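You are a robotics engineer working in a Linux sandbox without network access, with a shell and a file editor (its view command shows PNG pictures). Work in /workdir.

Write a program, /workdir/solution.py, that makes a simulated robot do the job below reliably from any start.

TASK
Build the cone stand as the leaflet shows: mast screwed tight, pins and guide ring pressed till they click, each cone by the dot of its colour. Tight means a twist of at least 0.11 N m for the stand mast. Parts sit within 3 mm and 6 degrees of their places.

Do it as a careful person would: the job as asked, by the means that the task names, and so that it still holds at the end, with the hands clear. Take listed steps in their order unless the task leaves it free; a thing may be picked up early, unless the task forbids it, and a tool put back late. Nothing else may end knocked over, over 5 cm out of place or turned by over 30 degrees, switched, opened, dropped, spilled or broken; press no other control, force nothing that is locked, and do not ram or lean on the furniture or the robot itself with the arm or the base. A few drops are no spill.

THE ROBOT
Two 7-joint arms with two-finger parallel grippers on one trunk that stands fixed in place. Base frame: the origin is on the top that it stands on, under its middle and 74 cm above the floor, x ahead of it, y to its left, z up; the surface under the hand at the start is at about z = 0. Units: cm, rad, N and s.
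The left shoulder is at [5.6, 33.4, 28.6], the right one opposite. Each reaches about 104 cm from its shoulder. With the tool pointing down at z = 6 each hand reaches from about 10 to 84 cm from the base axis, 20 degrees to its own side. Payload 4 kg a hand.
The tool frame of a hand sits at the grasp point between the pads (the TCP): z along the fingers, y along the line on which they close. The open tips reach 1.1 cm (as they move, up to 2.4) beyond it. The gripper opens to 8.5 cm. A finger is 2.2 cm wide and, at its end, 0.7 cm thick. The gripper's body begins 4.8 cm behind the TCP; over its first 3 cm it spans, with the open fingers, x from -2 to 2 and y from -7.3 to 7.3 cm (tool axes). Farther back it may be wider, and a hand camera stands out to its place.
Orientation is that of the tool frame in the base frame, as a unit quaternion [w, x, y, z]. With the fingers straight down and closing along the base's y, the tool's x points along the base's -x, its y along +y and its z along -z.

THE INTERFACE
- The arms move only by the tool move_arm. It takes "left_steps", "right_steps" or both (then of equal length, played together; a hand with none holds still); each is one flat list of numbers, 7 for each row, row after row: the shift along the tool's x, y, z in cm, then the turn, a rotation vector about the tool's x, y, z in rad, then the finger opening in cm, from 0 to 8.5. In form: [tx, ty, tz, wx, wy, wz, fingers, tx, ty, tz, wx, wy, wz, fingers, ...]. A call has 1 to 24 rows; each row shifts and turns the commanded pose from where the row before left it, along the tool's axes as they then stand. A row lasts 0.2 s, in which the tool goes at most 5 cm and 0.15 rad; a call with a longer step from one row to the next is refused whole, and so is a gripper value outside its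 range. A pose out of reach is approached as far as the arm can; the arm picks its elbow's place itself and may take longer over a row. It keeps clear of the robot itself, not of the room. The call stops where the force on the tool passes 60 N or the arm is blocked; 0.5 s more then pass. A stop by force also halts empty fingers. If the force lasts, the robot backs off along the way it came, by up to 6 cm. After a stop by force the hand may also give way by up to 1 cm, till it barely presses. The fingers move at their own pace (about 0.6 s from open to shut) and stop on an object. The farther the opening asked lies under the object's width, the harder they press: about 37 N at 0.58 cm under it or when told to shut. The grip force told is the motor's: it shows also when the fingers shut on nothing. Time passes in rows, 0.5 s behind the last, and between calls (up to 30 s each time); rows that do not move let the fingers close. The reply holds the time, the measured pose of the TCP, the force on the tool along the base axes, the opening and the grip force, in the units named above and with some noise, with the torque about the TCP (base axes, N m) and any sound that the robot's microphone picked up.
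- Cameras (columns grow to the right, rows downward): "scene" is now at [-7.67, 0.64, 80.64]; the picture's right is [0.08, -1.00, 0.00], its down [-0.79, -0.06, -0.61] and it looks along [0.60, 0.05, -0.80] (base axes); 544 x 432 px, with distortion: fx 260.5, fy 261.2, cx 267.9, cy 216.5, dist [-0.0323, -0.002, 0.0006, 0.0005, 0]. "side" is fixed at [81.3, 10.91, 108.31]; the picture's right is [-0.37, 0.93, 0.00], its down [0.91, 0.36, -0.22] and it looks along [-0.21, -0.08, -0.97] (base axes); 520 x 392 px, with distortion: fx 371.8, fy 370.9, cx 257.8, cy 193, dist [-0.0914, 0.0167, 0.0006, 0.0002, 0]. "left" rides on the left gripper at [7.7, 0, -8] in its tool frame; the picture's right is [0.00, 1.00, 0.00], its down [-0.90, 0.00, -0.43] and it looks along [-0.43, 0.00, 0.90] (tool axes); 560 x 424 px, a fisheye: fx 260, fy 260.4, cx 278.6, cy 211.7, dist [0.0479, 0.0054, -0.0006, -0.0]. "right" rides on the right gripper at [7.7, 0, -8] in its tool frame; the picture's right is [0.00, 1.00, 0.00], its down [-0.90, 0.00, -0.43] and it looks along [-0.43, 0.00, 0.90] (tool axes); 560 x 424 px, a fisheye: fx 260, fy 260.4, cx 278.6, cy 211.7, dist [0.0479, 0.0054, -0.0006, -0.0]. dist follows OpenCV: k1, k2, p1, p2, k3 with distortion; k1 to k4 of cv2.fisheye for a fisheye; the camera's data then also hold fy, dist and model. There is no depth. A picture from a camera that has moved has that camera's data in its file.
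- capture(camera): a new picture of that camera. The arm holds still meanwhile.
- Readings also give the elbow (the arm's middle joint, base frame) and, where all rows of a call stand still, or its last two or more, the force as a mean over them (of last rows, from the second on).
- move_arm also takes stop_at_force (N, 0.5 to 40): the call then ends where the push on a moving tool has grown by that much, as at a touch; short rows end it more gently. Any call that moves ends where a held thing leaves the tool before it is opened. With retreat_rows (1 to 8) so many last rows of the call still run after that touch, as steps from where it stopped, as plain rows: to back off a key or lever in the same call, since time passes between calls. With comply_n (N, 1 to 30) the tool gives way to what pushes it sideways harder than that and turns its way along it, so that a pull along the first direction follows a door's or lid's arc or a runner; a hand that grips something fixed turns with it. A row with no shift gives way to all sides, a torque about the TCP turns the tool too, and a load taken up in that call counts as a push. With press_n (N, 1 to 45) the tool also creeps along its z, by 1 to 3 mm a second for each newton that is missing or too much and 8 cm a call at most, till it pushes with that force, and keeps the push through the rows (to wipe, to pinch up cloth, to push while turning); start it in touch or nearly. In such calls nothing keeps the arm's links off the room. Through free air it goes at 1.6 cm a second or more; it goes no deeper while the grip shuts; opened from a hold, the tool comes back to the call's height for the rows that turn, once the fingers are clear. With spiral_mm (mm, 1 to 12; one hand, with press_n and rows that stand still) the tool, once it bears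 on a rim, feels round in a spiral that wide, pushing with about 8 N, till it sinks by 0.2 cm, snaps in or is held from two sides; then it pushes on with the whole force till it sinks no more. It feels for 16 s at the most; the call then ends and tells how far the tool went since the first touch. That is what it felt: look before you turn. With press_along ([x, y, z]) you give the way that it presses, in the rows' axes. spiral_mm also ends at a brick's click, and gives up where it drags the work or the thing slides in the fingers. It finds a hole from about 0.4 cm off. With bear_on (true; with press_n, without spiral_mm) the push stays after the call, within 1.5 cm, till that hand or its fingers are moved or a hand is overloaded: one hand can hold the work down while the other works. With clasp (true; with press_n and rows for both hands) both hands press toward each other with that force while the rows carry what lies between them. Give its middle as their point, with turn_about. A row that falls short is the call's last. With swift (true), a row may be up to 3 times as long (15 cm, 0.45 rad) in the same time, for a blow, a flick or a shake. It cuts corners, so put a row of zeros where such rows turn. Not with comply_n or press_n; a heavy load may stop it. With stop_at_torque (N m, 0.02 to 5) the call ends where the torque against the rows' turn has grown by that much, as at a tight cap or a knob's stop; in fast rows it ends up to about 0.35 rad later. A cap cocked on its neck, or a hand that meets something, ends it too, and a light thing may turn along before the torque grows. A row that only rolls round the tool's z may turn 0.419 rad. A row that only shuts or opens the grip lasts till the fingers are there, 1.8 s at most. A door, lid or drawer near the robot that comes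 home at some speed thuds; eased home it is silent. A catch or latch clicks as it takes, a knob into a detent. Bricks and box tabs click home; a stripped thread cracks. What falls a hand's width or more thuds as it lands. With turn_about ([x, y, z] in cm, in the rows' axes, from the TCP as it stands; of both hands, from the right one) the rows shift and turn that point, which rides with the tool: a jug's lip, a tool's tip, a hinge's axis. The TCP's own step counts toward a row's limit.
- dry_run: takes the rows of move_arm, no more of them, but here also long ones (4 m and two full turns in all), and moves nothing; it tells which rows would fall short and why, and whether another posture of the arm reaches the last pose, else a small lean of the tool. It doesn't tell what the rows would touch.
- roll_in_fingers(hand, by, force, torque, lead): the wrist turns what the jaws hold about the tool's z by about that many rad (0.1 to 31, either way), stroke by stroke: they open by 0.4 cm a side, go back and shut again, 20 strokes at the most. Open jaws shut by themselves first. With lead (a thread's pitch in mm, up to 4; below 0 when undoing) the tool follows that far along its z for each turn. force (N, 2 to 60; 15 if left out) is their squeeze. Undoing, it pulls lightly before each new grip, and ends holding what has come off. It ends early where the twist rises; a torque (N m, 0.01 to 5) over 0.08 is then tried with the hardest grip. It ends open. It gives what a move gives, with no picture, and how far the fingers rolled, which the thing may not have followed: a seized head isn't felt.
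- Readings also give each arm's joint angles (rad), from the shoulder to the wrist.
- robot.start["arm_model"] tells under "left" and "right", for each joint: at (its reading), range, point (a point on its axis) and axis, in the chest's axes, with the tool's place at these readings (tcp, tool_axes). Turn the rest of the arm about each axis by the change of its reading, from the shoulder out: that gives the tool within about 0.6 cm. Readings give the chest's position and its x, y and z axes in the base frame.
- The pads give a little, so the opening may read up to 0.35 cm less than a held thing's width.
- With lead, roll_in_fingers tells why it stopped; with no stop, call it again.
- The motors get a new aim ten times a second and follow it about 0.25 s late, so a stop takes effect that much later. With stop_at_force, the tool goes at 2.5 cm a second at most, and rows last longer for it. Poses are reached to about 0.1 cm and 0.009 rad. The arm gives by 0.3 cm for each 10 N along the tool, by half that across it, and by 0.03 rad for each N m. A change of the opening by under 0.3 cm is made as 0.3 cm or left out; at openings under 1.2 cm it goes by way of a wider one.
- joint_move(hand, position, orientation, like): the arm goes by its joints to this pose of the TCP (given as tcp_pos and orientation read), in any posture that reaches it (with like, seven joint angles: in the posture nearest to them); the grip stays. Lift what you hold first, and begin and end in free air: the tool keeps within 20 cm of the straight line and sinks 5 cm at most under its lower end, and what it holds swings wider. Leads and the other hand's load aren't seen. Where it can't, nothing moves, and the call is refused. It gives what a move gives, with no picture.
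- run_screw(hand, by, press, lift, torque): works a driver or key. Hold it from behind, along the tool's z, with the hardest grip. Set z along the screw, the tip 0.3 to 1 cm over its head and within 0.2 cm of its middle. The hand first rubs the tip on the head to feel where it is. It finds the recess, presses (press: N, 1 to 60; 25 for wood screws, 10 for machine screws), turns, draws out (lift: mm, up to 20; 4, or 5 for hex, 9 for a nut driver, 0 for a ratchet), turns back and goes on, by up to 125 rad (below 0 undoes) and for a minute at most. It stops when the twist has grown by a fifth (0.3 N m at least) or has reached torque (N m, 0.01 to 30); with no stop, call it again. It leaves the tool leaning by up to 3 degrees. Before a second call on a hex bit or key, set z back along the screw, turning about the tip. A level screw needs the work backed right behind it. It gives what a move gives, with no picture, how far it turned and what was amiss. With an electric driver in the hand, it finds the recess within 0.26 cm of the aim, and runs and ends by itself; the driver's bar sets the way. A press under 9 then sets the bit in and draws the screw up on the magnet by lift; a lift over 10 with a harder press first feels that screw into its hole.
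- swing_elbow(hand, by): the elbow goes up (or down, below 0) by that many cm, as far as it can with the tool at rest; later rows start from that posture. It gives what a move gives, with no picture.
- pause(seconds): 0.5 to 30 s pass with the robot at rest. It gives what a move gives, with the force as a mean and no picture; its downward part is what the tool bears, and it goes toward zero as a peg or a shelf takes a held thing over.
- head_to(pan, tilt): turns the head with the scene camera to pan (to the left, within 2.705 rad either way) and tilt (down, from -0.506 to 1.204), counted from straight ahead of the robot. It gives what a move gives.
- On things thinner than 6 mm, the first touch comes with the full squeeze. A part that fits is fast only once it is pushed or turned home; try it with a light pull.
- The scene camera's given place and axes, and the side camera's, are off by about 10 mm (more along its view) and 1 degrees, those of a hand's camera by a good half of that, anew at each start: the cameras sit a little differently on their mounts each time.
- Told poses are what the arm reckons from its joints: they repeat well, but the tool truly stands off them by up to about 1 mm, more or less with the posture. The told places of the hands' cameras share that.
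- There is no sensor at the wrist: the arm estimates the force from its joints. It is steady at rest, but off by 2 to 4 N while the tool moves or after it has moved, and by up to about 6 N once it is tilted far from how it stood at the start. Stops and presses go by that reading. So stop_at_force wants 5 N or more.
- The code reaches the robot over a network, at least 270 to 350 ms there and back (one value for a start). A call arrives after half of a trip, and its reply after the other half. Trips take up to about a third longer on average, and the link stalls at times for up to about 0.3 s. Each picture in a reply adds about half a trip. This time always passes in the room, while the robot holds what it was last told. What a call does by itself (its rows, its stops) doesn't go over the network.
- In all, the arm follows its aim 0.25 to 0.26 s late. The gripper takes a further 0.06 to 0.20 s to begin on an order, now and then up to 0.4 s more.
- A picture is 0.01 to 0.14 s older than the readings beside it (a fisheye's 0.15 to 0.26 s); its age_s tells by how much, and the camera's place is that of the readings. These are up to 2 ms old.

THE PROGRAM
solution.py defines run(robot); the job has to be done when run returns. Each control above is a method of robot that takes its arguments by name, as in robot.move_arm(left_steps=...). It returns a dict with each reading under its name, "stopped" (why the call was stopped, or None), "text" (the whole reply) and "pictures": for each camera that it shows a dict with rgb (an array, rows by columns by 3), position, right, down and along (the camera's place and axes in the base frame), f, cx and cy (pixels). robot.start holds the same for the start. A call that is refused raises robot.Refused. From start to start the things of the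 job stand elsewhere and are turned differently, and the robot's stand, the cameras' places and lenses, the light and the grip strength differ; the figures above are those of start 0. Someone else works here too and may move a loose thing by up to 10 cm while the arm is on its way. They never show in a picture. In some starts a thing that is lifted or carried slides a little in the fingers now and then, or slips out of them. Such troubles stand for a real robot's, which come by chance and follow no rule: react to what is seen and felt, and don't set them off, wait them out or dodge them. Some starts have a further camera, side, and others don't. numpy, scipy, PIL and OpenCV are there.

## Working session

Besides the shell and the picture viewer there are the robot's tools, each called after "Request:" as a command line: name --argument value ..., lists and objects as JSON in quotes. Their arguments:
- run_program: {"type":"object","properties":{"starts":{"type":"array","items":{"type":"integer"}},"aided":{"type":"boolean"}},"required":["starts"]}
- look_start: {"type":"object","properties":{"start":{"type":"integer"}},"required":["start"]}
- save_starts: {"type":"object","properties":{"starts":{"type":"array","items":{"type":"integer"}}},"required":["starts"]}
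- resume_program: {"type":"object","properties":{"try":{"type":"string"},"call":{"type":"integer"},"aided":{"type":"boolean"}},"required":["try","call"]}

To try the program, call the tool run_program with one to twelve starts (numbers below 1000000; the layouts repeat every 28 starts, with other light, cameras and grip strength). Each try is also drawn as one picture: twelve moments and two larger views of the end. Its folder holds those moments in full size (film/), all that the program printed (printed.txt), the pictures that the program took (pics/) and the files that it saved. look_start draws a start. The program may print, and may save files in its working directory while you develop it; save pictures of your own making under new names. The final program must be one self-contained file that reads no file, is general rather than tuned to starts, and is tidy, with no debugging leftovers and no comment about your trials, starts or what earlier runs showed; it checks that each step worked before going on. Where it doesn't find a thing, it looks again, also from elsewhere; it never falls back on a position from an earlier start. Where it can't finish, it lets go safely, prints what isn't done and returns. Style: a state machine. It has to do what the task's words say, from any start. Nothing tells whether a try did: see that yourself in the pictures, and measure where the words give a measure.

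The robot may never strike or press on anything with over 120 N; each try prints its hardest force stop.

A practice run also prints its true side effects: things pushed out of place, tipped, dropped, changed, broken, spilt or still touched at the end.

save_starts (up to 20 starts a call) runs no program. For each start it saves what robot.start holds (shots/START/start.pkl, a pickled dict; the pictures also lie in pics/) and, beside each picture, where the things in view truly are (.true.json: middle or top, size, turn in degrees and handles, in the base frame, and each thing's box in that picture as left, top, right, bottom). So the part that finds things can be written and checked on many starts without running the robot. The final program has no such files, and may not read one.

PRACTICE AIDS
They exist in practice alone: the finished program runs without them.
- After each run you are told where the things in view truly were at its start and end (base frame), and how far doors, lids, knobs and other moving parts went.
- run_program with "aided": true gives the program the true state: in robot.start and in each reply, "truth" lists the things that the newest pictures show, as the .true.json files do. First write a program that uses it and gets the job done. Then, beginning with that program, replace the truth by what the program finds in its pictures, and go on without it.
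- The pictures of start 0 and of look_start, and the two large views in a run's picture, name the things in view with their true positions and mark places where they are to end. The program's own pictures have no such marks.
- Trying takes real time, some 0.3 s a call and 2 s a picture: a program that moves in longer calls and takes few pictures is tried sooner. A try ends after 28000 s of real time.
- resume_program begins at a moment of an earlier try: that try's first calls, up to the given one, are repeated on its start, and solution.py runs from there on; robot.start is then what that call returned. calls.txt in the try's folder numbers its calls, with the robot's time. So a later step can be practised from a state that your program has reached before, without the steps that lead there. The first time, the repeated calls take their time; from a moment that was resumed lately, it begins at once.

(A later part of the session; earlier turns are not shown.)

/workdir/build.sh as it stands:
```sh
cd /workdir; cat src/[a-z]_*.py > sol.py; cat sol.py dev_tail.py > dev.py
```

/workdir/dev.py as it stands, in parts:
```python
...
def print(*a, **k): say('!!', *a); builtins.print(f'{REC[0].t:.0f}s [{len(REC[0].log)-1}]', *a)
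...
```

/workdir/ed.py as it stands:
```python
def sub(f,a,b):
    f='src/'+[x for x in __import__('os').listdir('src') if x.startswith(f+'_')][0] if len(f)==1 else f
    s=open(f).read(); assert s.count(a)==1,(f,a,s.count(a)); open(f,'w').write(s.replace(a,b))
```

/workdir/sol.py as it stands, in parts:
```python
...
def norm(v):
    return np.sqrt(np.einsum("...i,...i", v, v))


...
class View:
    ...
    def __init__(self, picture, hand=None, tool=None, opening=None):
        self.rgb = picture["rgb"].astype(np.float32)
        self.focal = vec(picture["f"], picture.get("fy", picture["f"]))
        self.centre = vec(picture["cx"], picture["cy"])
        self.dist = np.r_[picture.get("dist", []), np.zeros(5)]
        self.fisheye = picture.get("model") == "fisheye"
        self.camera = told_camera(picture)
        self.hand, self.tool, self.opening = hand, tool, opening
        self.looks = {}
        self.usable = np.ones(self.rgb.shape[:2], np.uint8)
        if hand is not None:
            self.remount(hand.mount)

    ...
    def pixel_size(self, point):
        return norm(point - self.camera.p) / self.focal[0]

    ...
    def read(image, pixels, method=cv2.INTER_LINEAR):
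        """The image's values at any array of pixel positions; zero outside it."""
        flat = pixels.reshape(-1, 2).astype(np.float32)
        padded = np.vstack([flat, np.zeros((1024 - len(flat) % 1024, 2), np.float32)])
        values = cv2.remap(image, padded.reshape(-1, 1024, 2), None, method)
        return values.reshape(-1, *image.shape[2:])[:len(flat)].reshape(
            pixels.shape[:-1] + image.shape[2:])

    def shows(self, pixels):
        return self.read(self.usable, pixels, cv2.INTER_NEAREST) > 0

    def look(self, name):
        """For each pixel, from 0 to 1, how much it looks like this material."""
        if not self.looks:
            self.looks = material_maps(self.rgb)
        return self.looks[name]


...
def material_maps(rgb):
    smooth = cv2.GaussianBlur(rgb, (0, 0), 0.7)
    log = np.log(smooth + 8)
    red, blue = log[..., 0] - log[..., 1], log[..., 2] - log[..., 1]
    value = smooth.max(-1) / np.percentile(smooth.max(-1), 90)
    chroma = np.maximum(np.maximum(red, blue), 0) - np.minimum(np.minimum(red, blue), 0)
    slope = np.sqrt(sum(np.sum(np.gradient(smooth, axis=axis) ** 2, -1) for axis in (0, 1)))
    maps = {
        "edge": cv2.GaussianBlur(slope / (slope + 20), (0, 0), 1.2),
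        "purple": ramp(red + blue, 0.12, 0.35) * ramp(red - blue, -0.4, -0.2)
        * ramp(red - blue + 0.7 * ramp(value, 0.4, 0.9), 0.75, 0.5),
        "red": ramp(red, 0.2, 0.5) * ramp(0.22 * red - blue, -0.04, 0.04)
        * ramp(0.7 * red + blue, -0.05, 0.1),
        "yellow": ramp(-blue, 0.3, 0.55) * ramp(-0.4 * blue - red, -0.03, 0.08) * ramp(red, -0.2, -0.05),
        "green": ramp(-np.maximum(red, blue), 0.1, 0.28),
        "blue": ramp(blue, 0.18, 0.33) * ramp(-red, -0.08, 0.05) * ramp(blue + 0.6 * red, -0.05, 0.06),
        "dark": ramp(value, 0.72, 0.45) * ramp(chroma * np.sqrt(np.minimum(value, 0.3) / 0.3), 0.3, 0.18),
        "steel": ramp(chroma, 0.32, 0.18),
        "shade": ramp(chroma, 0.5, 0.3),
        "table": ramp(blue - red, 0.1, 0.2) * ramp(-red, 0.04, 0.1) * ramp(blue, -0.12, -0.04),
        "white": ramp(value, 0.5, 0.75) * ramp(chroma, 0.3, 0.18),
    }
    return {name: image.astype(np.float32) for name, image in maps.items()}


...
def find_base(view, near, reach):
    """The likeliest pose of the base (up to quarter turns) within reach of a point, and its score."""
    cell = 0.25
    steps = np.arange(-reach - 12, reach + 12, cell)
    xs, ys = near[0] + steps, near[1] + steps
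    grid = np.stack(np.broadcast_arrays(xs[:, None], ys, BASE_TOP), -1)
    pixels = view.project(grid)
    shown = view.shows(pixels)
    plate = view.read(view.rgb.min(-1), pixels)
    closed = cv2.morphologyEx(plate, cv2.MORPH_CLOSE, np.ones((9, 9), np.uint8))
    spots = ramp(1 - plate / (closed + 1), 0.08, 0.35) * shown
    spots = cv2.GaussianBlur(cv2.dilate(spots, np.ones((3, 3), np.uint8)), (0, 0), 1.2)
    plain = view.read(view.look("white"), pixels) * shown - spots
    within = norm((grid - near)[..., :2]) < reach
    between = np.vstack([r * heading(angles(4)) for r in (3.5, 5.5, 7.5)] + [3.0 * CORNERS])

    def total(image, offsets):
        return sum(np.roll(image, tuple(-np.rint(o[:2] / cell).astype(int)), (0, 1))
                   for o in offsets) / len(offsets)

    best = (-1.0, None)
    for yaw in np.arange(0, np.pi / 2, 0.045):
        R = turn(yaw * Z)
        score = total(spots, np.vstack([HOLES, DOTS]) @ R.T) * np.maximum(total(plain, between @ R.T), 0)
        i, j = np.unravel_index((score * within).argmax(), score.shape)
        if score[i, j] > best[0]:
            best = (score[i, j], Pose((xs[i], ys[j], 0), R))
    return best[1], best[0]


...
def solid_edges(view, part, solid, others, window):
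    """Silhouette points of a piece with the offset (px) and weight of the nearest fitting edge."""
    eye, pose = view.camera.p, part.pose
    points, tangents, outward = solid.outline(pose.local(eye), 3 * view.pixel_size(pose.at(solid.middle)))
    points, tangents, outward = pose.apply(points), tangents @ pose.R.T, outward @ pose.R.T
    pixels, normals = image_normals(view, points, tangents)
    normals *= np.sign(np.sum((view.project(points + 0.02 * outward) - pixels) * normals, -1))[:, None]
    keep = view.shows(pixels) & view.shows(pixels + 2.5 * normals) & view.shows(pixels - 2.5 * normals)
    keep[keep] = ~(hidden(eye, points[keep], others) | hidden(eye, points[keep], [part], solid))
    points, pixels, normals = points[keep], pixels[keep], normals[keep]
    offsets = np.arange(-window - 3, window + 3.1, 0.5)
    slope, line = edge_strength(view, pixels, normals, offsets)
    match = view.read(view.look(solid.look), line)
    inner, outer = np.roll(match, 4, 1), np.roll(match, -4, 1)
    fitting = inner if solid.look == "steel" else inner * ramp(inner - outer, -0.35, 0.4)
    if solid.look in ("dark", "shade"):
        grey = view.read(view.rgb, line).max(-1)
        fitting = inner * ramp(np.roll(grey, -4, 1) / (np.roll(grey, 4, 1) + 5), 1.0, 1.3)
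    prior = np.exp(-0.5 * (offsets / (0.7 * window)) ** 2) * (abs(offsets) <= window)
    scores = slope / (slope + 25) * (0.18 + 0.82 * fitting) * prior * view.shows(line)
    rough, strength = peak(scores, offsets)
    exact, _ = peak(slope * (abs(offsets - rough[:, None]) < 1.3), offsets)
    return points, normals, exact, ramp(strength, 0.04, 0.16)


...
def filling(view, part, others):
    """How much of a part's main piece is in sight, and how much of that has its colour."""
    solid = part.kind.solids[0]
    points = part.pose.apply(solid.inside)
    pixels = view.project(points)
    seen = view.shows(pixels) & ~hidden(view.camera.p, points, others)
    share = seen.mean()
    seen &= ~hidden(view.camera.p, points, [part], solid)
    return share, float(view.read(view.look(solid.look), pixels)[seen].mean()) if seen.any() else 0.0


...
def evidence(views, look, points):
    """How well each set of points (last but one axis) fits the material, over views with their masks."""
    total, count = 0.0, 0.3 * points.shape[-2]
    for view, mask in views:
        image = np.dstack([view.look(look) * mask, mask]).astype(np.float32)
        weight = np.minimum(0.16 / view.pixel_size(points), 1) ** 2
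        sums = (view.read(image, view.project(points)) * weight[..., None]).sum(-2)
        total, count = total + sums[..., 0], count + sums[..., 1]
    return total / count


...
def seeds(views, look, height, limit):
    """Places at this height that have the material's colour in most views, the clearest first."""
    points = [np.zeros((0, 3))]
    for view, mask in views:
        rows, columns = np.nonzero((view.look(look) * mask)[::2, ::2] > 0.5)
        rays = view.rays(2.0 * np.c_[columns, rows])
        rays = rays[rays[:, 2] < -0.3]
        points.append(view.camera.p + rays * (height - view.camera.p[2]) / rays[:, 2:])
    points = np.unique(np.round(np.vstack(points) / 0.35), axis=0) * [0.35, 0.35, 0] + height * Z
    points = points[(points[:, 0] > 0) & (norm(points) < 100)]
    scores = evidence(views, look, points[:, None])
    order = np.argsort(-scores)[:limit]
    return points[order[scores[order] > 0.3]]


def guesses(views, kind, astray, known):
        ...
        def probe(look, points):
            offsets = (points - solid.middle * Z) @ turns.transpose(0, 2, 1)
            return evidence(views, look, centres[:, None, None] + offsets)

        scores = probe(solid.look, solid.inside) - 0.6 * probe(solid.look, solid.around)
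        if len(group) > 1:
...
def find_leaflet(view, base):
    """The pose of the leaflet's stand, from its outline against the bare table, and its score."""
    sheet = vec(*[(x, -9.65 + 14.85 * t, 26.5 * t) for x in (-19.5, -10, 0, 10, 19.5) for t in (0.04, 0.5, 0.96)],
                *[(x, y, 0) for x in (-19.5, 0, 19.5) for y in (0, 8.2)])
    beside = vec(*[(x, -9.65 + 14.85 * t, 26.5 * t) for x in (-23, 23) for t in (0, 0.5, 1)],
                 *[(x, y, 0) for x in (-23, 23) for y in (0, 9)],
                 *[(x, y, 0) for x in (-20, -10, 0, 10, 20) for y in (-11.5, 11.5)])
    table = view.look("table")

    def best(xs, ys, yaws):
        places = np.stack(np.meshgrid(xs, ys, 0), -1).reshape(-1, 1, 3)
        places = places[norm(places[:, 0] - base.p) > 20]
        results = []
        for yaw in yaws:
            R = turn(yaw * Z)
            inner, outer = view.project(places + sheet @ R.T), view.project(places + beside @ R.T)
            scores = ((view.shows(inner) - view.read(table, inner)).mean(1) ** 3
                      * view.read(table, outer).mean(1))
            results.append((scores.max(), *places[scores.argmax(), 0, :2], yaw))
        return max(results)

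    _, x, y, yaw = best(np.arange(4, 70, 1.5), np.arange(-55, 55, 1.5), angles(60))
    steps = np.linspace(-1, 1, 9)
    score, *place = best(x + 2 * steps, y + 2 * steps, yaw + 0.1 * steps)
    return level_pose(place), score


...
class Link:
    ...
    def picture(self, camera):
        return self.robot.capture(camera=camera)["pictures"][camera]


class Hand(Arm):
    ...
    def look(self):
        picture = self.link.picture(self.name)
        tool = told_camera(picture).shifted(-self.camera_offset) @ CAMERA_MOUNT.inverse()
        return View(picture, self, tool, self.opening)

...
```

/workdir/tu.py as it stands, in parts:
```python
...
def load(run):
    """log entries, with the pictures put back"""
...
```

Request:
resume_program --try "017_start45" --call 203

```text
start 45: the program ran to its end; ended at 577 s after 24 calls; force stops 0; side effects: none; picture: runs/018_start45/film.png
truly, at the start (base frame, cm): cone stand base middle [49.7, -1.9, 1.7], turned 44.0 degrees; cone holder middle [22.8, -33.8, 2.6], turned 65.0 degrees; red rayon cone middle [25.8, -14.2, 5.5], turned -46.0 degrees; cone holder middle [27.6, -27.1, 2.6], turned -46.0 degrees; yellow rayon cone middle [11.9, -22.6, 5.5], turned 27.0 degrees; cone holder middle [33.0, -21.8, 2.6], turned -46.0 degrees; green rayon cone middle [30.6, -9.2, 5.5], turned 14.0 degrees; cone holder middle [38.5, -16.5, 2.6], turned -46.0 degrees; blue rayon cone middle [21.3, -19.8, 5.5], turned -151.0 degrees; spool pin middle [76.8, 25.7, 5.2], turned -42.0 degrees; spool pin middle [73.7, 28.5, 5.2], turned -42.0 degrees; spool pin middle [70.6, 31.4, 5.2], turned -42.0 degrees; spool pin middle [67.5, 34.2, 5.2], turned -42.0 degrees; stand mast middle [73.7, 13.2, 2.1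], turned 138.0 degrees; guide ring middle [60.0, 19.2, 1.8], turned -174.0 degrees; cone tray middle [26.1, -20.1, 0.5], turned 44.0 degrees
truly, at the end (base frame, cm): cone stand base middle [49.6, -1.8, 1.7], turned 43.0 degrees; cone holder middle [22.8, -33.8, 2.6], turned 65.0 degrees; red rayon cone middle [25.8, -14.2, 5.5], turned -46.0 degrees; cone holder middle [27.6, -27.1, 2.6], turned -46.0 degrees; yellow rayon cone middle [11.9, -22.6, 5.5], turned 27.0 degrees; cone holder middle [33.0, -21.8, 2.6], turned -46.0 degrees; green rayon cone middle [30.6, -9.2, 5.5], turned 14.0 degrees; cone holder middle [38.5, -16.5, 2.6], turned -46.0 degrees; blue rayon cone middle [21.3, -19.8, 5.5], turned -151.0 degrees; spool pin middle [76.8, 25.7, 5.2], turned -42.0 degrees; spool pin middle [73.7, 28.5, 5.2], turned -42.0 degrees; spool pin middle [49.4, -8.9, 5.0], turned -41.0 degrees; spool pin middle [56.7, -2.0, 5.0], turned -44.0 degrees; stand mast middle [49.6, -1.8, 12.9], turned 3.0 degrees; guide ring middle [60.0, 19.2, 1.8], turned -174.0 degrees; cone tray middle [26.1, -20.1, 0.5], turned 44.0 degrees
start F r  0.0 t  0.3 z  0.4 pos r 0.00 t 0.00 z 0.00 tilt [-0.002  0.005] None stopped in row 3 (left hand): the force on the tool changed by as much as was as
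press 16 k 0 F r -5.0 t  0.9 z 15.3 pos r 0.02 t-0.01 z 0.00 tilt [-0.001  0.007] None None
press 16 k 0.1 F r -5.6 t  0.9 z 16.7 pos r 0.02 t-0.01 z 0.00 tilt [0.001 0.006] None None
press 16 k 0.2 F r -5.5 t  0.8 z 16.8 pos r 0.01 t 0.01 z-0.01 tilt [-0.002  0.001] None None
press 16 k 0.3 F r -6.2 t  1.0 z 18.5 pos r 0.01 t 0.01 z-0.01 tilt [-0.002  0.001] None None
press 24 k 0.2 F r -5.2 t  0.2 z 25.0 pos r-0.02 t-0.01 z-0.38 tilt [0.006 0.004] snap None
press 31 k 0.2 F r -6.9 t  1.1 z 32.6 pos r 0.04 t-0.01 z-0.52 tilt [-0.001  0.003] None None
press 38 k 0.2 F r -5.2 t  1.8 z 40.1 pos r 0.04 t-0.01 z-0.79 tilt [ 0.007 -0.005] None None
press 45 k 0.2 F r -7.3 t  0.4 z 47.8 pos r 0.05 t-0.01 z-0.81 tilt [ 0.004 -0.002] None None
press 40 k 0.1 F r -4.8 t  0.8 z 40.5 pos r 0.08 t-0.01 z-0.80 tilt [-0.001  0.007] None None
press 40 k 0.15 F r -3.0 t  0.7 z 41.4 pos r 0.07 t-0.02 z-0.81 tilt [-0.     0.004] None None
press 40 k 0.25 F r -2.5 t  0.0 z 42.7 pos r 0.06 t-0.01 z-0.81 tilt [0.002 0.004] None None
press 40 k 0.3 F r -1.8 t  0.7 z 43.9 pos r 0.06 t 0.01 z-0.81 tilt [ 0. -0.] None None
push 1.0 F r -4.3 t  2.1 z  0.9 pos r-0.03 t 0.01 z-0.83 tilt [ 0. -0.] None stopped in row 6 (left hand): the arm was blocked; the commanded pose is now the
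pause F r -4.4 t  2.1 z  1.2 pos r-0.03 t 0.01 z-0.83 tilt [-0.002  0.001] None None
back F r -4.3 t  2.3 z  1.2 pos r-0.02 t 0.01 z-0.83 tilt [-0.002  0.001] None None
push 1.3 F r -9.2 t  2.4 z 20.6 pos r 0.01 t-0.01 z-0.83 tilt [0.003 0.007] None None
pause F r -9.2 t  2.5 z 20.5 pos r 0.01 t-0.01 z-0.83 tilt [0.003 0.007] None None
back F r -8.3 t  1.4 z 22.0 pos r 0.01 t 0.01 z-0.83 tilt [-0.001  0.003] None None
push 1.5 F r-11.6 t  1.5 z 42.4 pos r-0.01 t 0.01 z-0.83 tilt [ 0.006 -0.001] None None
pause F r-11.9 t  1.6 z 42.4 pos r-0.01 t 0.01 z-0.83 tilt [ 0.006 -0.001] None None
back F r-11.3 t  1.8 z 41.8 pos r 0.01 t 0.01 z-0.83 tilt [0.003 0.003] None None
```

```bash
cd /workdir; cat > t25.py <<'E'
import pickle,sys,numpy as np
log=pickle.load(open(f'runs/{sys.argv[1]}/log.pkl','rb'))
for i in range(int(sys.argv[2]),int(sys.argv[3])+1):
    n,kw,r,b=log[i]
    if n in('move_arm','pause'):
        h=[k for k in kw if 'steps' in k][0].split('_')[0]; s=np.reshape(kw[h+'_steps'],(-1,7))
        print(i,b['state'],r['time_s'],h,len(s),np.round(s[:,:3].sum(0),2),s[-1,6],{k:v for k,v in kw.items() if 'steps' not in k and 'along' not in k},r[h+'_tcp_pos'],r[h+'_contact_force'],r[h+'_opening'],str(r['stopped'])[:60],r.get('heard') or '')
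    else: print(i,b['state'],n)
E
python t25.py 017_start61 194 202; python t25.py 017_start61 463 471; python - <<'E'
import pickle
log=pickle.load(open('/workdir/runs/017_start61/log.pkl','rb'))
print(log[198][2]['text'][:1500]); print(log[199][2]['text'][:1200])
E
```

```text
194 insert 500.7 left 6 [0. 0. 0.] 0.0 {'press_n': 12} [54.87, -1.22, 5.68] [-2.4, 2.8, 9.8] 0.82 None 
195 insert 502.2 left 3 [-0.    0.01  0.9 ] 0.0 {'stop_at_force': 6} [54.85, -1.18, 5.6] [-0.3, 1.0, -0.6] 0.82 stopped in row 3 (left hand): the force on the tool changed  
196 click 504.4 left 6 [0. 0. 0.] 0.0 {'press_n': 16} [54.86, -1.21, 5.58] [-5.2, 5.2, 15.6] 0.82 None 
197 click 506.6 left 6 [0. 0. 0.] 0.0 {'press_n': 24} [54.84, -1.22, 5.5] [-7.1, 7.5, 23.7] 0.82 None 
198 click 508.9 left 6 [0. 0. 0.] 0.0 {'press_n': 31} [54.92, -1.22, 4.98] [-8.4, 9.1, 31.4] 0.82 None snap
199 release 511.5 left 2 [0. 0. 0.] 2.6 {} [54.88, -1.16, 5.0] [0.6, 0.9, 1.7] 2.65 None 
200 release 513.6 left 6 [ 0.06 -0.06 -8.  ] 2.6 {} [54.94, -1.11, 11.19] [0.5, 0.3, -0.5] 2.65 None 
201 verify capture
202 approach dry_run
463 align 1065.2 left 2 [-0.22  0.01  1.42] 0.0 {} [49.62, -5.92, 27.54] [1.6, 1.5, -1.2] 2.18 None 
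464 insert 1067.8 left 8 [0.01 0.01 2.36] 0.0 {'stop_at_force': 6} [49.68, -5.9, 25.58] [-0.7, 0.7, 3.1] 2.18 stopped in row 8 (left hand): the force on the tool changed  
465 click 1070.0 left 6 [0. 0. 0.] 0.0 {'press_n': 16} [49.72, -5.93, 25.56] [-2.3, 1.6, 14.8] 2.18 None 
466 click 1072.2 left 6 [0. 0. 0.] 0.0 {'press_n': 24} [49.75, -6.0, 25.52] [-2.7, 3.0, 22.8] 2.18 None 
467 click 1074.4 left 6 [0. 0. 0.] 0.0 {'press_n': 31} [49.73, -6.01, 25.16] [-0.4, 2.1, 29.1] 2.18 None 
468 click 1076.6 left 6 [0. 0. 0.] 0.0 {'press_n': 38} [49.71, -5.99, 25.04] [-3.3, 6.7, 37.5] 2.18 None snap
469 release 1078.8 left 2 [0. 0. 0.] 4.4 {} [49.69, -5.95, 25.04] [0.9, 0.5, 1.4] 4.41 None 
470 release 1080.3 left 3 [ 0.03 -0.02 -3.46] 4.4 {} [49.68, -5.89, 25.82] [2.9, 0.5, -0.2] 4.41 None 
471 verify capture
time_s: 508.9
left_tcp_pos: [54.92, -1.22, 4.98]
left_orientation: [-0.004, 1.0, -0.007, 0.004]
left_contact_force: [-8.4, 9.1, 31.4]
left_mean force: [-7.23, 8.41, 27.99]
left_torque: [0.16, 0.45, -0.15]
left_opening: 0.82
left_grasp_force: 39.6
left_joint angles: [0.367, 1.0, -0.52, 1.229, 0.517, 1.04, -0.932]
left_elbow: [39.1, 20.89, 51.6]
right_tcp_pos: [49.87, -14.37, 15.41]
right_orientation: [-0.427, 0.746, -0.504, -0.086]
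right_contact_force: [0.8, -0.2, 0.6]
right_mean force: [0.84, -0.22, 0.6]
right_torque: [0.06, 0.25, 0.01]
right_opening: 4.64
right_grasp_force: 0.1
right_joint angles: [-0.175, 0.585, -0.082, 2.18, -1.525, 0.81, 0.284]
right_elbow: [28.72, -37.51, 63.7]
left joints allow a turn about the tool's z of: [4.363, -2.967]
chest position: [-0.02, 0.01, 28.57]
chest axes: [[1.0, 0.0, 0.0006], [0.0, 1.0, 0.0], [-0.0006, 0.0, 1.0]]
head pan, tilt: [0.002, 1.051]
heard: snap
time_s: 511.5
left_tcp_pos: [54.88, -1.16, 5.0]
left_orientation: [-0.004, 1.0, -0.007, 0.004]
left_contact_force: [0.6, 0.9, 1.7]
left_mean force: [0.52, 0.95, 1.78]
left_torque: [-0.08, 0.1, -0.14]
left_opening: 2.65
left_grasp_force: 0.1
left_joint angles: [0.368, 0.997, -0.515, 1.232, 0.513, 1.038, -0.93]
left_elbow: [39.0, 20.91, 51.7]
right_tcp_pos: [49.87, -14.37, 15.38]
right_orientation: [-0.427, 0.746, -0.504, -0.086]
right_contact_force: [0.5, -0.3, 0.5]
right_mean force: [0.47, -0.35, 0.53]
right_torque: [0.07, 0.19, -0.01]
right_opening: 4.64
right_grasp_force: 0.2
right_joint angles: [-0.175, 0.585, -0.082, 2.18, -1.525, 0.81, 0.284]
right_elbow: [28.72, -37.51, 63.7]
left joints allow a turn about the tool's z of: [4.363, -2.967]
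chest position: [-0.01, 0.01, 28.57]
chest axes: [[1.0, 0.0, 0.0], [0.0, 1.0, 0.0], [0.0, 0.0, 1.0]]
head pan, tilt: [0.002, 1.051]
```

```bash
cd /workdir; python - <<'E'
import pickle,numpy as np
for run in ('017_start61','015_start29'):
    log=pickle.load(open(f'runs/{run}/log.pkl','rb'))
    for i,(n,kw,r,b) in enumerate(log):
        if n=='move_arm' and b['state']=='release' and log[i-1][3]['state']=='release' and log[i-2][3]['state']!='release':
            h=b['hand']; s=np.reshape(kw[h+'_steps'],(-1,7)); z=[log[j][2][h+'_tcp_pos'][2] for j in (i-2,i-1,i) if h+'_tcp_pos' in log[j][2]]
            print(i,b['slot'][0],'F',log[i-2][2].get(h+'_contact_force'),'z',z,'asked',round(np.linalg.norm(s[:,:3].sum(0)),2),'got',round(z[-1]-z[-2],2),'t',[log[j][2].get('time_s') for j in (i-2,i-1,i)])
log=pickle.load(open('runs/017_start61/log.pkl','rb'))
for i in (469,470): print(log[i][2]['text'][:900]); print(np.reshape(log[i][1]['left_steps'],(-1,7)).round(2))
print(log[471][2]['text'][:500])
E
```

```text
150 mast F [0.7, -1.5, 0.7] z [20.99, 21.0, 27.17] asked 6.1 got 6.17 t [395.6, 397.2, 399.2]
174 pin F [-2.8, 4.0, 11.8] z [5.0, 5.0, 12.14] asked 8.0 got 7.14 t [447.9, 450.1, 452.3]
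200 pin F [-8.4, 9.1, 31.4] z [4.98, 5.0, 11.19] asked 8.0 got 6.19 t [508.9, 511.5, 513.6]
223 pin F [-1.8, 9.8, 24.9] z [5.09, 5.09, 11.58] asked 7.91 got 6.49 t [562.7, 565.4, 567.6]
252 pin F [-8.7, 6.7, 30.9] z [4.85, 4.84, 11.57] asked 8.16 got 6.73 t [633.0, 635.0, 637.1]
275 holder F [2.4, -0.2, 1.2] z [6.27, 6.26, 9.86] asked 3.64 got 3.6 t [677.0, 678.5, 680.1]
297 holder F [1.2, 1.7, 5.6] z [6.22, 6.21, 9.71] asked 3.69 got 3.5 t [719.5, 721.7, 723.3]
320 holder F None z [6.35, 9.73] asked 3.55 got 3.38 t [None, 766.1, 767.8]
345 holder F [0.7, 1.1, 4.2] z [6.31, 6.11, 9.88] asked 3.79 got 3.77 t [811.8, 813.6, 815.2]
368 red cone F [3.2, 2.7, 1.4] z [11.11, 11.06, 16.03] asked 4.94 got 4.97 t [858.7, 860.5, 862.3]
393 yellow cone F [-0.2, 1.2, 4.8] z [11.02, 11.0, 15.68] asked 5.0 got 4.68 t [918.2, 920.2, 922.0]
419 blue cone F [0.6, 0.0, 1.5] z [11.22, 11.21, 16.04] asked 4.79 got 4.83 t [976.1, 977.9, 979.7]
448 green cone F [0.7, -1.1, 1.0] z [11.18, 11.18, 16.04] asked 4.82 got 4.86 t [1030.7, 1032.5, 1034.3]
470 guide ring F [-3.3, 6.7, 37.5] z [25.04, 25.04, 25.82] asked 3.46 got 0.78 t [1076.6, 1078.8, 1080.3]
153 mast F [-0.4, 1.0, -0.8] z [20.99, 21.0, 27.14] asked 6.1 got 6.14 t [370.1, 371.5, 373.3]
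178 pin F [-7.2, 5.9, 24.2] z [5.07, 5.06, 11.63] asked 7.94 got 6.57 t [415.0, 416.8, 418.9]
205 pin F [-10.7, 8.3, 23.4] z [5.02, 5.01, 11.5] asked 7.99 got 6.49 t [470.3, 472.1, 474.2]
231 pin F [-3.7, 2.5, 13.5] z [5.0, 5.0, 12.3] asked 8.0 got 7.3 t [521.9, 523.7, 525.8]
257 pin F [-5.3, 8.8, 24.8] z [4.85, 4.84, 11.67] asked 8.16 got 6.83 t [578.8, 580.9, 582.9]
282 holder F [-1.9, -0.5, 3.8] z [6.32, 6.08, 9.9] asked 3.82 got 3.82 t [629.0, 630.5, 631.9]
300 holder F [-2.8, 0.1, 0.5] z [6.39, 6.38, 9.87] asked 3.52 got 3.49 t [661.8, 663.4, 664.8]
319 holder F [-0.8, -1.0, 4.5] z [6.31, 6.31, 9.61] asked 3.59 got 3.3 t [693.3, 695.1, 696.6]
337 holder F [-1.8, 0.7, 4.0] z [6.27, 6.05, 9.86] asked 3.85 got 3.81 t [729.8, 731.2, 732.7]
356 yellow cone F [-2.1, 1.1, 0.3] z [11.23, 11.22, 15.99] asked 4.78 got 4.77 t [771.2, 772.8, 774.5]
375 red cone F [-0.7, 1.3, 0.4] z [11.16, 11.17, 16.05] asked 4.83 got 4.88 t [805.6, 807.0, 808.7]
397 green cone F [-1.5, 0.0, 4.6] z [11.14, 11.14, 15.73] asked 4.86 got 4.59 t [843.8, 845.9, 847.5]
416 blue cone F [-0.6, 0.9, 1.3] z [11.23, 11.23, 15.98] asked 4.77 got 4.75 t [882.5, 884.1, 885.9]
438 guide ring F [-6.2, 7.7, 29.7] z [25.08, 25.06, 26.6] asked 3.44 got 1.54 t [922.0, 923.9, 926.0]
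time_s: 1078.8
left_tcp_pos: [49.69, -5.95, 25.04]
left_orientation: [-0.001, -0.706, 0.708, -0.005]
left_contact_force: [0.9, 0.5, 1.4]
left_mean force: [1.13, 0.71, 1.48]
left_torque: [0.0, 0.11, -0.13]
left_opening: 4.41
left_grasp_force: 0.0
left_joint angles: [0.564, 0.731, -0.361, 1.011, 0.239, 1.428, 0.705]
left_elbow: [29.9, 18.49, 60.0]
right_tcp_pos: [36.05, -61.97, 33.06]
right_orientation: [0.003, 0.931, -0.365, -0.002]
right_contact_force: [-0.1, 1.9, 0.3]
right_mean force: [-0.05, 1.88, 0.24]
right_torque: [-0.22, 0.06, 0.03]
right_opening: 6.24
right_grasp_force: 0.0
right_joint angles: [-0.349, 0.274, 0.56, 1.494, -0.138, 1.415, 0.168]
right_elbow: [16.79, -37.6, 68.99]
left joints allow a turn about the tool's z of: [2.618, -4.189]
chest position: [-0.01, 0.01, 28.57]
chest axes: [[1.0, 0.0, 0.0], [0.0, 1.0, 0.0], [0.0, 0.0, 1.0]]
head pan, tilt: [0.002, 1.051]
[[0.  0.  0.  0.  0.  0.  4.4]
 [0.  0.  0.  0.  0.  0.  4.4]]
time_s: 1080.3
left_tcp_pos: [49.68, -5.89, 25.82]
left_orientation: [-0.001, -0.706, 0.708, 0.001]
left_contact_force: [2.9, 0.5, -0.2]
left_torque: [-0.13, 0.38, -0.04]
left_opening: 4.41
left_grasp_force: 0.2
left_joint angles: [0.569, 0.737, -0.36, 0.976, 0.237, 1.468, 0.71]
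left_elbow: [30.01, 18.39, 59.89]
right_tcp_pos: [36.05, -61.98, 33.06]
right_orientation: [0.003, 0.931, -0.365, -0.002]
right_contact_force: [0.0, 1.9, 0.3]
right_torque: [-0.23, 0.06, 0.02]
right_opening: 6.24
right_grasp_force: 0.1
right_joint angles: [-0.349, 0.274, 0.56, 1.494, -0.138, 1.415, 0.168]
right_elbow: [16.79, -37.6, 68.99]
left joints allow a turn about the tool's z of: [2.618, -4.189]
chest position: [-0.01, 0.01, 28.57]
chest axes: [[1.0, 0.0, 0.0], [0.0, 1.0, 0.0], [0.0, 0.0, 1.0]]
head pan, tilt: [0.002, 1.051]
[[ 0.01 -0.01 -1.15  0.    0.    0.    4.4 ]
 [ 0.01 -0.01 -1.15  0.    0.    0.    4.4 ]
 [ 0.01 -0.01 -1.15  0.    0.    0.    4.4 ]]
taken
```

```bash
cd /workdir; python t25.py 017_start45 326 352 | cut -c1-220; python - <<'E'
import pickle,numpy as np
log=pickle.load(open('/workdir/runs/017_start45/log.pkl','rb'))
for i in (343,344,345): print(i,log[i][0],log[i][2]['text'][:700])
E
```

```text
326 insert 794.5 left 5 [-0.54 -0.01  1.46] 0.0 {'stop_at_force': 6} [48.48, -9.29, 6.1] [1.7, -1.2, 1.3] 0.76 stopped in row 3 (left hand): the force on the tool changed  
327 insert 812.2 left 6 [0. 0. 0.] 0.0 {'press_n': 10, 'spiral_mm': 3} [48.73, -9.51, 6.07] [-0.6, 6.9, 8.0] 0.76 None 
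328 insert 813.9 left 5 [-0.54  0.02  1.45] 0.0 {'stop_at_force': 6} [48.71, -9.54, 6.07] [0.8, 1.5, 3.2] 0.76 stopped in row 3 (left hand): the force on the tool changed  
329 examine capture
330 recover 817.8 left 6 [ 0.87 -0.02 -2.34] 0.0 {'stop_at_force': 12} [48.76, -9.58, 8.5] [1.8, 0.9, 0.1] 0.76 None 
331 relocate 821.4 left 12 [  8.23  -0.14 -21.95] 0.0 {} [48.75, -9.64, 31.99] [1.2, 1.1, -0.5] 0.76 None 
332 relocate 824.3 right 9 [-12.35  -3.14 -10.12] 8.5 {} [51.31, -22.8, 29.78] [-1.1, 0.1, -2.8] 8.53 None 
333 relocate dry_run
334 relocate 832.2 left 24 [ 32.43 -58.43   4.95] 0.0 {} [37.56, 56.31, 33.06] [1.8, 0.7, 0.4] 0.76 None 
335 relocate 833.9 left 3 [ 2.7  -5.25  0.1 ] 0.0 {} [36.11, 61.97, 32.98] [-0.4, 0.1, -0.4] 0.76 None 
336 relocate dry_run
337 relocate 838.0 right 12 [ 17.52  31.89 -19.46] 8.5 {} [35.89, -62.02, 33.03] [-0.9, 0.4, -0.2] 8.53 None 
338 relocate dry_run
339 relocate 843.1 right 17 [ 14.11 -57.67   0.96] 8.5 {} [53.46, 1.24, 31.99] [-0.8, 0.1, 0.0] 8.53 None 
340 relocate capture
341 carry dry_run
342 carry 849.2 right 17 [-19.53  56.06  -0.99] 8.5 {} [35.98, -62.07, 32.96] [0.0, -0.7, 1.1] 8.53 None 
343 carry dry_run
344 carry 856.6 left 24 [-34.94  55.27  12.35] 0.0 {} [43.09, -2.34, 16.64] [1.0, 1.7, 0.8] 0.76 None 
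345 carry 859.4 left 8 [-3.42  8.44  7.86] 0.0 {} [46.98, -10.2, 11.01] [-9.5, 8.7, 44.1] 0.76 None 
346 put_back dry_run
347 put_back 866.6 left 22 [ 28.67 -26.98  12.21] 0.0 {} [76.89, 25.8, 6.61] [1.3, 0.3, 0.6] 0.76 None 
348 put_back 868.4 left 4 [-0.52  0.04  1.58] 0.0 {'stop_at_force': 8} [76.86, 25.8, 6.25] [0.4, 0.6, 1.8] 0.76 stopped in row 4 (left hand): the force on the tool changed  
349 put_back 870.9 left 2 [0. 0. 0.] 2.76 {} [76.88, 25.8, 6.24] [0.8, 0.6, 1.3] 2.75 None 
350 put_back 873.0 left 5 [ 2.47 -0.16 -7.61] 2.76 {} [76.78, 25.84, 14.21] [1.2, 1.2, -0.8] 2.75 None 
351 put_back dry_run
352 put_back 877.8 left 15 [-27.9  -40.41 -26.45] 2.76 {} [36.05, 62.11, 32.97] [2.5, -0.3, -0.1] 2.75 None 
343 dry_run every row is in reach
344 move_arm time_s: 856.6
left_tcp_pos: [43.09, -2.34, 16.64]
left_orientation: [-0.034, 0.953, 0.261, 0.15]
left_contact_force: [1.0, 1.7, 0.8]
left_torque: [-0.26, 0.25, 0.0]
left_opening: 0.76
left_grasp_force: 42.1
left_joint angles: [0.745, 0.607, -0.312, 1.576, 0.572, 1.035, -1.85]
left_elbow: [23.9, 17.2, 63.2]
right_tcp_pos: [35.99, -62.03, 32.97]
right_orientation: [-0.001, 0.931, -0.366, -0.002]
right_contact_force: [0.1, -0.5, 1.1]
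right_torque: [-0.06, -0.04, 0.12]
right_opening: 8.53
right_grasp_force: 0.1
right_joint angles: [-0.244, 0.295, 0.723, 1.499, -0.195, 1.424, 0.227]
right_elbow: [18.12, -36.71, 68.71]
left joints allow a turn about the tool's z of: [5.411, -2.618]
chest position:
345 move_arm time_s: 859.4
left_tcp_pos: [46.98, -10.2, 11.01]
left_orientation: [-0.032, 0.95, 0.252, 0.182]
left_contact_force: [-9.5, 8.7, 44.1]
left_torque: [-0.49, -0.35, 0.13]
left_opening: 0.76
left_grasp_force: 41.8
left_joint angles: [0.876, 0.84, -0.23, 1.328, 0.637, 1.044, -1.892]
left_elbow: [26.41, 9.4, 56.78]
right_tcp_pos: [35.99, -62.02, 33.01]
right_orientation: [-0.001, 0.931, -0.366, -0.002]
right_contact_force: [0.1, -0.6, 1.2]
right_torque: [-0.06, -0.02, 0.13]
right_opening: 8.53
right_grasp_force: 0.2
right_joint angles: [-0.244, 0.295, 0.723, 1.499, -0.195, 1.426, 0.227]
right_elbow: [18.12, -36.71, 68.71]
left joints allow a turn about the tool's z of: [5.236, -2.269]
chest posit
```

```bash
cd /workdir; cat ed.py; cp -r src src_v2; cat > e1.py <<'E'
from ed import sub
# ---- memory
sub('b','''        self.rgb = picture["rgb"].astype(np.float32)
''','''        self.rgb = np.ascontiguousarray(picture["rgb"])
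''')
sub('b','''        values = cv2.remap(image, padded.reshape(-1, 1024, 2), None, method)
''','''        values = cv2.remap(image, padded.reshape(-1, 1024, 2), None, method).astype(np.float32)
''')
sub('b','''        """For each pixel, from 0 to 1, how much it looks like this material."""
        if not self.looks:
            self.looks = material_maps(self.rgb)
        return self.looks[name]
''','''        """For each pixel, from 0 to 255, how much it looks like this material."""
        if not self.looks:
            self.looks = material_maps(self.rgb)
        return self.looks[name]

    def like(self, name, pixels):
        """The same at these pixel positions, from 0 to 1."""
        return self.read(self.look(name), pixels) / 255
''')
sub('b','cv2.GaussianBlur(rgb, (0, 0), 0.7)','cv2.GaussianBlur(rgb.astype(np.float32), (0, 0), 0.7)')
sub('b','{name: image.astype(np.float32) for name, image in maps.items()}','{name: np.rint(255 * image).astype(np.uint8) for name, image in maps.items()}')
sub('b','view.read(view.look("white"), pixels)','view.like("white", pixels)')
sub('b','view.read(view.look(solid.look), line)','view.like(solid.look, line)')
sub('b','view.read(view.look(solid.look), pixels)[seen]','view.like(solid.look, pixels)[seen]')
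sub('c','''        image = np.dstack([view.look(look) * mask, mask]).astype(np.float32)
        weight = np.minimum(0.16 / view.pixel_size(points), 1) ** 2
''','''        image = np.dstack([view.look(look) * mask, 255 * mask])
        weight = np.minimum(0.16 / view.pixel_size(points), 1) ** 2 / 255
''')
sub('c','[::2, ::2] > 0.5)','[::2, ::2] > 127)')
sub('c','''    table = view.look("table")

''','''
''')
sub('c','''((view.shows(inner) - view.read(table, inner)).mean(1) ** 3
                      * view.read(table, outer).mean(1))''','''((view.shows(inner) - view.like("table", inner)).mean(1) ** 3
                      * view.like("table", outer).mean(1))''')
sub('c','''            offsets = (points - solid.middle * Z) @ turns.transpose(0, 2, 1)
            return evidence(views, look, centres[:, None, None] + offsets)
''','''            offsets = (points - solid.middle * Z) @ turns.transpose(0, 2, 1)
            batches = np.array_split(centres, 1 + len(centres) * offsets.size // 300000)
            return np.vstack([evidence(views, look, batch[:, None, None] + offsets) for batch in batches])
''')
E
python e1.py; sh build.sh; export OMP_NUM_THREADS=1 OPENBLAS_NUM_THREADS=1; python mem.py 017_start61 125; python mem.py 017_start45 95
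```

```text
def sub(f,a,b):
    f='src/'+[x for x in __import__('os').listdir('src') if x.startswith(f+'_')][0] if len(f)==1 else f
    s=open(f).read(); assert s.count(a)==1,(f,a,s.count(a)); open(f,'w').write(s.replace(a,b))
start (113, 115)
overlook (150, 155) 0.8 0
calibrate (194, 193) 3.9 0
survey (194, 244) 14.8 14
choose (194, 244) 0.1 14
approach (194, 244) 0.2 14
grasp (194, 244) 0.0 13
carry (194, 244) 0.1 13
examine (194, 244) 1.5 13
steady: the left arm was stopped: stopped in row 16 (left hand): the force on the tool changed by as much as was asked; the commanded pose now lies on the row's line, as far along as the tool got
start (106, 107)
overlook (132, 148) 1.0 0
calibrate (188, 188) 4.0 0
survey (188, 252) 19.5 14
choose (188, 252) 0.2 14
approach (188, 252) 0.3 14
```

```bash
cd /workdir; cat offs.py; python offs.py 017_start28 017_start61; grep -h "check_seat.*x1" runs/015_start{29,30,31,36}/dev.txt runs/017_start{28,61}/dev.txt | awk '{$1="";$2="";print}' | cut -c1-130 | sort | awk 'NR%1==0' | grep -v cone | head -70
```

```text
from tu import *
def things(r): t=r.get('truth'); return None if t is None else t if isinstance(t,list) else t['things']
def true_base(th):
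    b=[t for t in th if 'base' in t['name']][0]; x0=np.r_[b['centre'][:2],np.radians(b['yaw'])]
    obs=[(0*Z,vec(*b['centre']),1)]+[(0*Z,vec(*t['centre']),1) for t in th if 'mast' in t['name'] and norm((vec(*t['centre'])-b['centre'])[:2])<0.5]
    for t in th:
        if 'pin' in t['name']:
            for h in HOLES:
                if norm((level_pose(x0).apply(h)-t['centre'])[:2])<0.6: obs.append((h,vec(*t['centre']),0.6))
    return level_pose(least_squares(lambda x:np.r_[np.concatenate([w*(level_pose(x).apply(h)-c)[:2] for h,c,w in obs]),(x[2]-x0[2])*6],x0).x)
if __name__=='__main__':
  for run in sys.argv[1:]:
    log=pickle.load(open(f'runs/{run}/log.pkl','rb')); seen={}
    for name,kw,r,b in log:
        if name=='capture' and b['state']=='inspect' and things(r):
            for t in things(r): seen[t['name'],tuple(np.round(vec(*t['centre'])/2))]=t
    th=list(seen.values())
    if not th: continue
    base=true_base(th); out=[]
    for n in('holder','rayon'):
        for t in th:
            if n in t['name']:
                d=min((vec(*t['centre'])-base.apply(h) for h in HOLES),key=lambda d:norm(d[:2]))
                out.append(f"{t['name'][:1]} {d[0]:.2f},{d[1]:.2f}" + (f"|{norm(d[:2]):.2f}|" if n=='rayon' else ''))
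    print(run,*out)
017_start28 c 0.00,0.10 c -0.00,-0.00 c 0.00,0.10 c -0.00,0.10 r -0.00,0.20|0.20| y -0.00,-0.00|0.01| g 0.00,0.10|0.10| b 0.00,0.20|0.20|
017_start61 c -0.00,0.02 c 0.00,0.08 c -0.04,-0.02 c 0.06,0.02 r -0.04,-0.02|0.05| y 0.00,0.08|0.08| g -0.00,0.12|0.12| b 0.06,0.12|0.13|
  guide ring x1 share 0.82 moved [0.02, -0.07, -0.0] [0.1, -0.1, -0.1] ERR [-0.03, 0.1, -0.05] tilt 0/0
  guide ring x1 share 0.83 moved [-0.06, 0.01, -0.01] [-0.0, 0.5, -0.0] ERR [-0.05, -0.01, -0.06] tilt 0/0
  guide ring x1 share 0.84 moved [-0.09, 0.04, -0.01] [0.2, 0.3, -0.2] ERR [0.02, -0.16, -0.06] tilt 0/0
  guide ring x1 share 0.84 moved [0.0, -0.04, -0.01] [0.0, 0.1, 0.3] ERR [0.04, 0.07, -0.06] tilt 0/0
  guide ring x1 share 0.85 moved [-0.01, 0.05, 0.01] [0.2, -0.1, 0.2] ERR [0.02, 0.09, -0.04] tilt 0/0
  guide ring x1 share 0.85 moved [-0.08, 0.09, -0.01] [0.4, 0.1, -0.1] ERR [0.03, 0.01, -0.06] tilt 0/0
  holder x1 share 0.47 moved [-0.04, -0.04, -0.0] [-0.0, 0.0, -0.0] ERR [0.01, 0.05, -0.0] tilt 0/0
  holder x1 share 0.59 moved [0.0, -0.04, -0.0] [-0.0, -0.1, -0.0] ERR [-0.04, -0.08, -0.0] tilt 0/1
  holder x1 share 0.66 moved [0.04, -0.04, -0.02] [0.2, 0.2, -0.0] ERR [-0.0, 0.05, -0.02] tilt 0/0
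  holder x1 share 0.68 moved [0.07, -0.03, -0.03] [0.4, 0.2, -0.0] ERR [0.01, -0.0, -0.03] tilt 0/0
  holder x1 share 0.71 moved [-0.04, 0.08, -0.0] [-0.1, -0.0, -0.0] ERR [0.06, 0.05, -0.0] tilt 0/0
  holder x1 share 0.72 moved [0.05, -0.03, -0.02] [-0.1, 0.9, 0.0] ERR [0.0, -0.02, -0.13] tilt 1/1
  holder x1 share 0.72 moved [0.07, -0.02, -0.0] [0.1, 0.1, -0.0] ERR [0.03, 0.04, -0.0] tilt 0/0
  holder x1 share 0.74 moved [-0.02, -0.04, -0.0] [0.1, 0.1, -0.0] ERR [0.02, -0.05, -0.0] tilt 0/0
  holder x1 share 0.75 moved [-0.07, 0.05, -0.0] [0.1, -0.1, 0.0] ERR [0.0, 0.0, -0.0] tilt 0/0
  holder x1 share 0.76 moved [0.03, -0.07, -0.02] [0.4, -0.1, -0.0] ERR [-0.08, -0.06, -0.02] tilt 0/1
  holder x1 share 0.79 moved [0.06, -0.03, -0.03] [0.5, 0.3, 0.0] ERR [-0.06, 0.1, -0.03] tilt 1/1
  holder x1 share 0.79 moved [0.08, 0.05, -0.03] [-0.2, 0.5, 0.0] ERR [0.0, 0.02, -0.03] tilt 0/0
  holder x1 share 0.81 moved [0.06, -0.01, -0.03] [0.4, 0.4, -0.0] ERR [0.0, 0.08, -0.03] tilt 1/0
  holder x1 share 0.84 moved [0.0, -0.07, -0.01] [-0.1, -0.5, -0.0] ERR [-0.05, 0.06, -0.01] tilt 0/0
  holder x1 share 0.84 moved [0.05, 0.05, -0.0] [0.0, -0.0, -0.0] ERR [0.07, -0.04, -0.0] tilt 0/0
  holder x1 share 0.86 moved [-0.01, 0.07, -0.0] [-0.0, 0.2, -0.0] ERR [0.0, -0.02, -0.0] tilt 0/0
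  holder x1 share 0.88 moved [-0.02, -0.0, -0.0] [-0.0, 0.3, 0.0] ERR [-0.03, -0.02, -0.0] tilt 0/0
  holder x1 share 0.88 moved [0.03, 0.09, -0.02] [0.2, -0.6, -0.0] ERR [0.04, -0.07, -0.02] tilt 1/0
  holder x1 share 0.89 moved [-0.06, -0.03, -0.0] [0.1, -0.2, -0.0] ERR [0.04, -0.0, -0.0] tilt 0/1
  holder x1 share 0.89 moved [0.02, 0.06, -0.01] [0.1, -0.0, -0.0] ERR [0.01, 0.02, -0.01] tilt 0/0
  holder x1 share 0.90 moved [0.05, 0.06, -0.03] [-0.2, 0.2, -0.0] ERR [0.08, -0.03, -0.03] tilt 0/0
  holder x1 share 0.91 moved [-0.04, 0.05, -0.01] [-0.1, 0.3, -0.0] ERR [0.02, 0.04, -0.01] tilt 0/0
  holder x1 share 0.91 moved [0.04, 0.01, -0.01] [-0.1, 0.3, -0.0] ERR [0.06, -0.02, -0.01] tilt 0/0
  holder x1 share 0.92 moved [-0.05, 0.07, -0.02] [-0.3, 0.2, -0.0] ERR [-0.02, 0.04, -0.02] tilt 0/0
  mast x1 share 0.89 moved [-0.04, -0.0, 0.0] [0.1, -0.1, -0.0] ERR [-0.04, -0.03, 0.0] tilt 0/0
  mast x1 share 0.90 moved [-0.02, -0.0, 0.01] [0.1, -0.2, 0.0] ERR [-0.02, -0.08, 0.01] tilt 0/0
  mast x1 share 0.92 moved [-0.08, -0.01, 0.0] [0.2, -0.1, 0.0] ERR [-0.07, 0.05, 0.0] tilt 0/0
  mast x1 share 0.93 moved [-0.0, 0.01, 0.0] [0.1, -0.1, 0.0] ERR [-0.03, -0.0, 0.0] tilt 0/0
  mast x1 share 0.95 moved [-0.02, 0.02, 0.0] [0.0, -0.2, 0.0] ERR [-0.03, -0.01, 0.0] tilt 0/0
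  mast x1 share 0.97 moved [0.02, 0.02, 0.01] [0.1, -0.4, 0.0] ERR [-0.08, 0.04, 0.01] tilt 0/0
  pin x1 share 0.82 moved [0.02, -0.02, -0.0] [0.4, -0.1, -0.0] ERR [-0.14, 0.02, -0.0] tilt 0/1
  pin x1 share 0.86 moved [0.0, -0.01, -0.0] [0.1, 0.2, -0.0] ERR [-0.02, 0.04, -0.0] tilt 0/0
  pin x1 share 0.86 moved [0.02, -0.0, -0.0] [0.1, 0.1, -0.0] ERR [0.07, 0.05, -0.0] tilt 0/0
  pin x1 share 0.90 moved [0.01, -0.02, -0.0] [0.3, 0.0, 0.0] ERR [-0.05, 0.14, -0.0] tilt 0/1
  pin x1 share 0.92 moved [-0.0, -0.01, -0.0] [0.3, 0.1, -0.0] ERR [0.06, 0.03, -0.0] tilt 0/0
  pin x1 share 0.92 moved [0.01, -0.0, -0.0] [0.2, -0.2, -0.0] ERR [-0.14, 0.13, -0.0] tilt 0/0
  pin x1 share 0.93 moved [0.0, -0.03, -0.01] [-1.2, 0.2, -0.0] ERR [0.08, -0.02, -0.02] tilt 1/1
  pin x1 share 0.93 moved [0.02, -0.01, -0.0] [0.1, 0.3, -0.0] ERR [-0.05, 0.07, -0.0] tilt 0/0
  pin x1 share 0.93 moved [0.02, 0.01, -0.0] [0.2, 0.1, -0.0] ERR [0.04, 0.06, -0.0] tilt 0/0
  pin x1 share 0.95 moved [-0.01, -0.03, -0.01] [-1.1, 0.8, -0.0] ERR [0.0, 0.11, -0.02] tilt 1/1
  pin x1 share 0.96 moved [0.01, 0.01, -0.02] [0.1, -0.4, -0.0] ERR [-0.01, -0.05, -0.02] tilt 0/1
  pin x1 share 0.97 moved [-0.05, -0.02, -0.03] [-0.9, 2.3, -0.0] ERR [0.15, 0.03, -0.04] tilt 2/1
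  pin x1 share 1.00 moved [-0.0, -0.02, -0.01] [-0.3, 0.1, -0.0] ERR [0.02, -0.03, -0.11] tilt 0/0
  pin x1 share 1.00 moved [-0.0, 0.0, -0.01] [-0.0, 0.2, -0.0] ERR [0.13, -0.14, -0.01] tilt 0/0
  pin x1 share 1.00 moved [-0.0, 0.01, -0.01] [0.0, 0.2, -0.0] ERR [0.03, -0.07, -0.01] tilt 0/0
  pin x1 share 1.00 moved [-0.01, 0.0, -0.01] [0.5, 0.6, -0.0] ERR [0.01, -0.01, -0.01] tilt 1/1
  pin x1 share 1.00 moved [-0.01, 0.0, -0.0] [-0.1, 0.3, 0.0] ERR [0.1, -0.18, -0.0] tilt 0/0
  pin x1 share 1.00 moved [-0.01, 0.01, -0.01] [0.2, 0.4, -0.0] ERR [0.03, -0.15, -0.01] tilt 0/0
  pin x1 share 1.00 moved [-0.01, 0.02, -0.01] [1.0, 0.3, -0.0] ERR [0.04, -0.17, -0.01] tilt 1/1
  pin x1 share 1.00 moved [-0.01, 0.02, -0.02] [0.5, 1.2, -0.0] ERR [0.06, -0.07, -0.02] tilt 1/2
  pin x1 share 1.00 moved [-0.01, 0.04, -0.01] [0.5, 0.0, -0.0] ERR [0.09, -0.03, -0.01] tilt 0/0
  pin x1 share 1.00 moved [-0.02, 0.0, -0.02] [0.6, 1.1, -0.0] ERR [-0.01, 0.01, -0.02] tilt 1/1
  pin x1 share 1.00 moved [0.0, 0.01, -0.01] [0.5, 0.2, 0.0] ERR [0.01, -0.11, -0.01] tilt 1/1
  pin x1 share 1.00 moved [0.01, -0.01, -0.01] [0.3, -0.3, 0.0] ERR [-0.05, 0.02, -0.01] tilt 0/0
```

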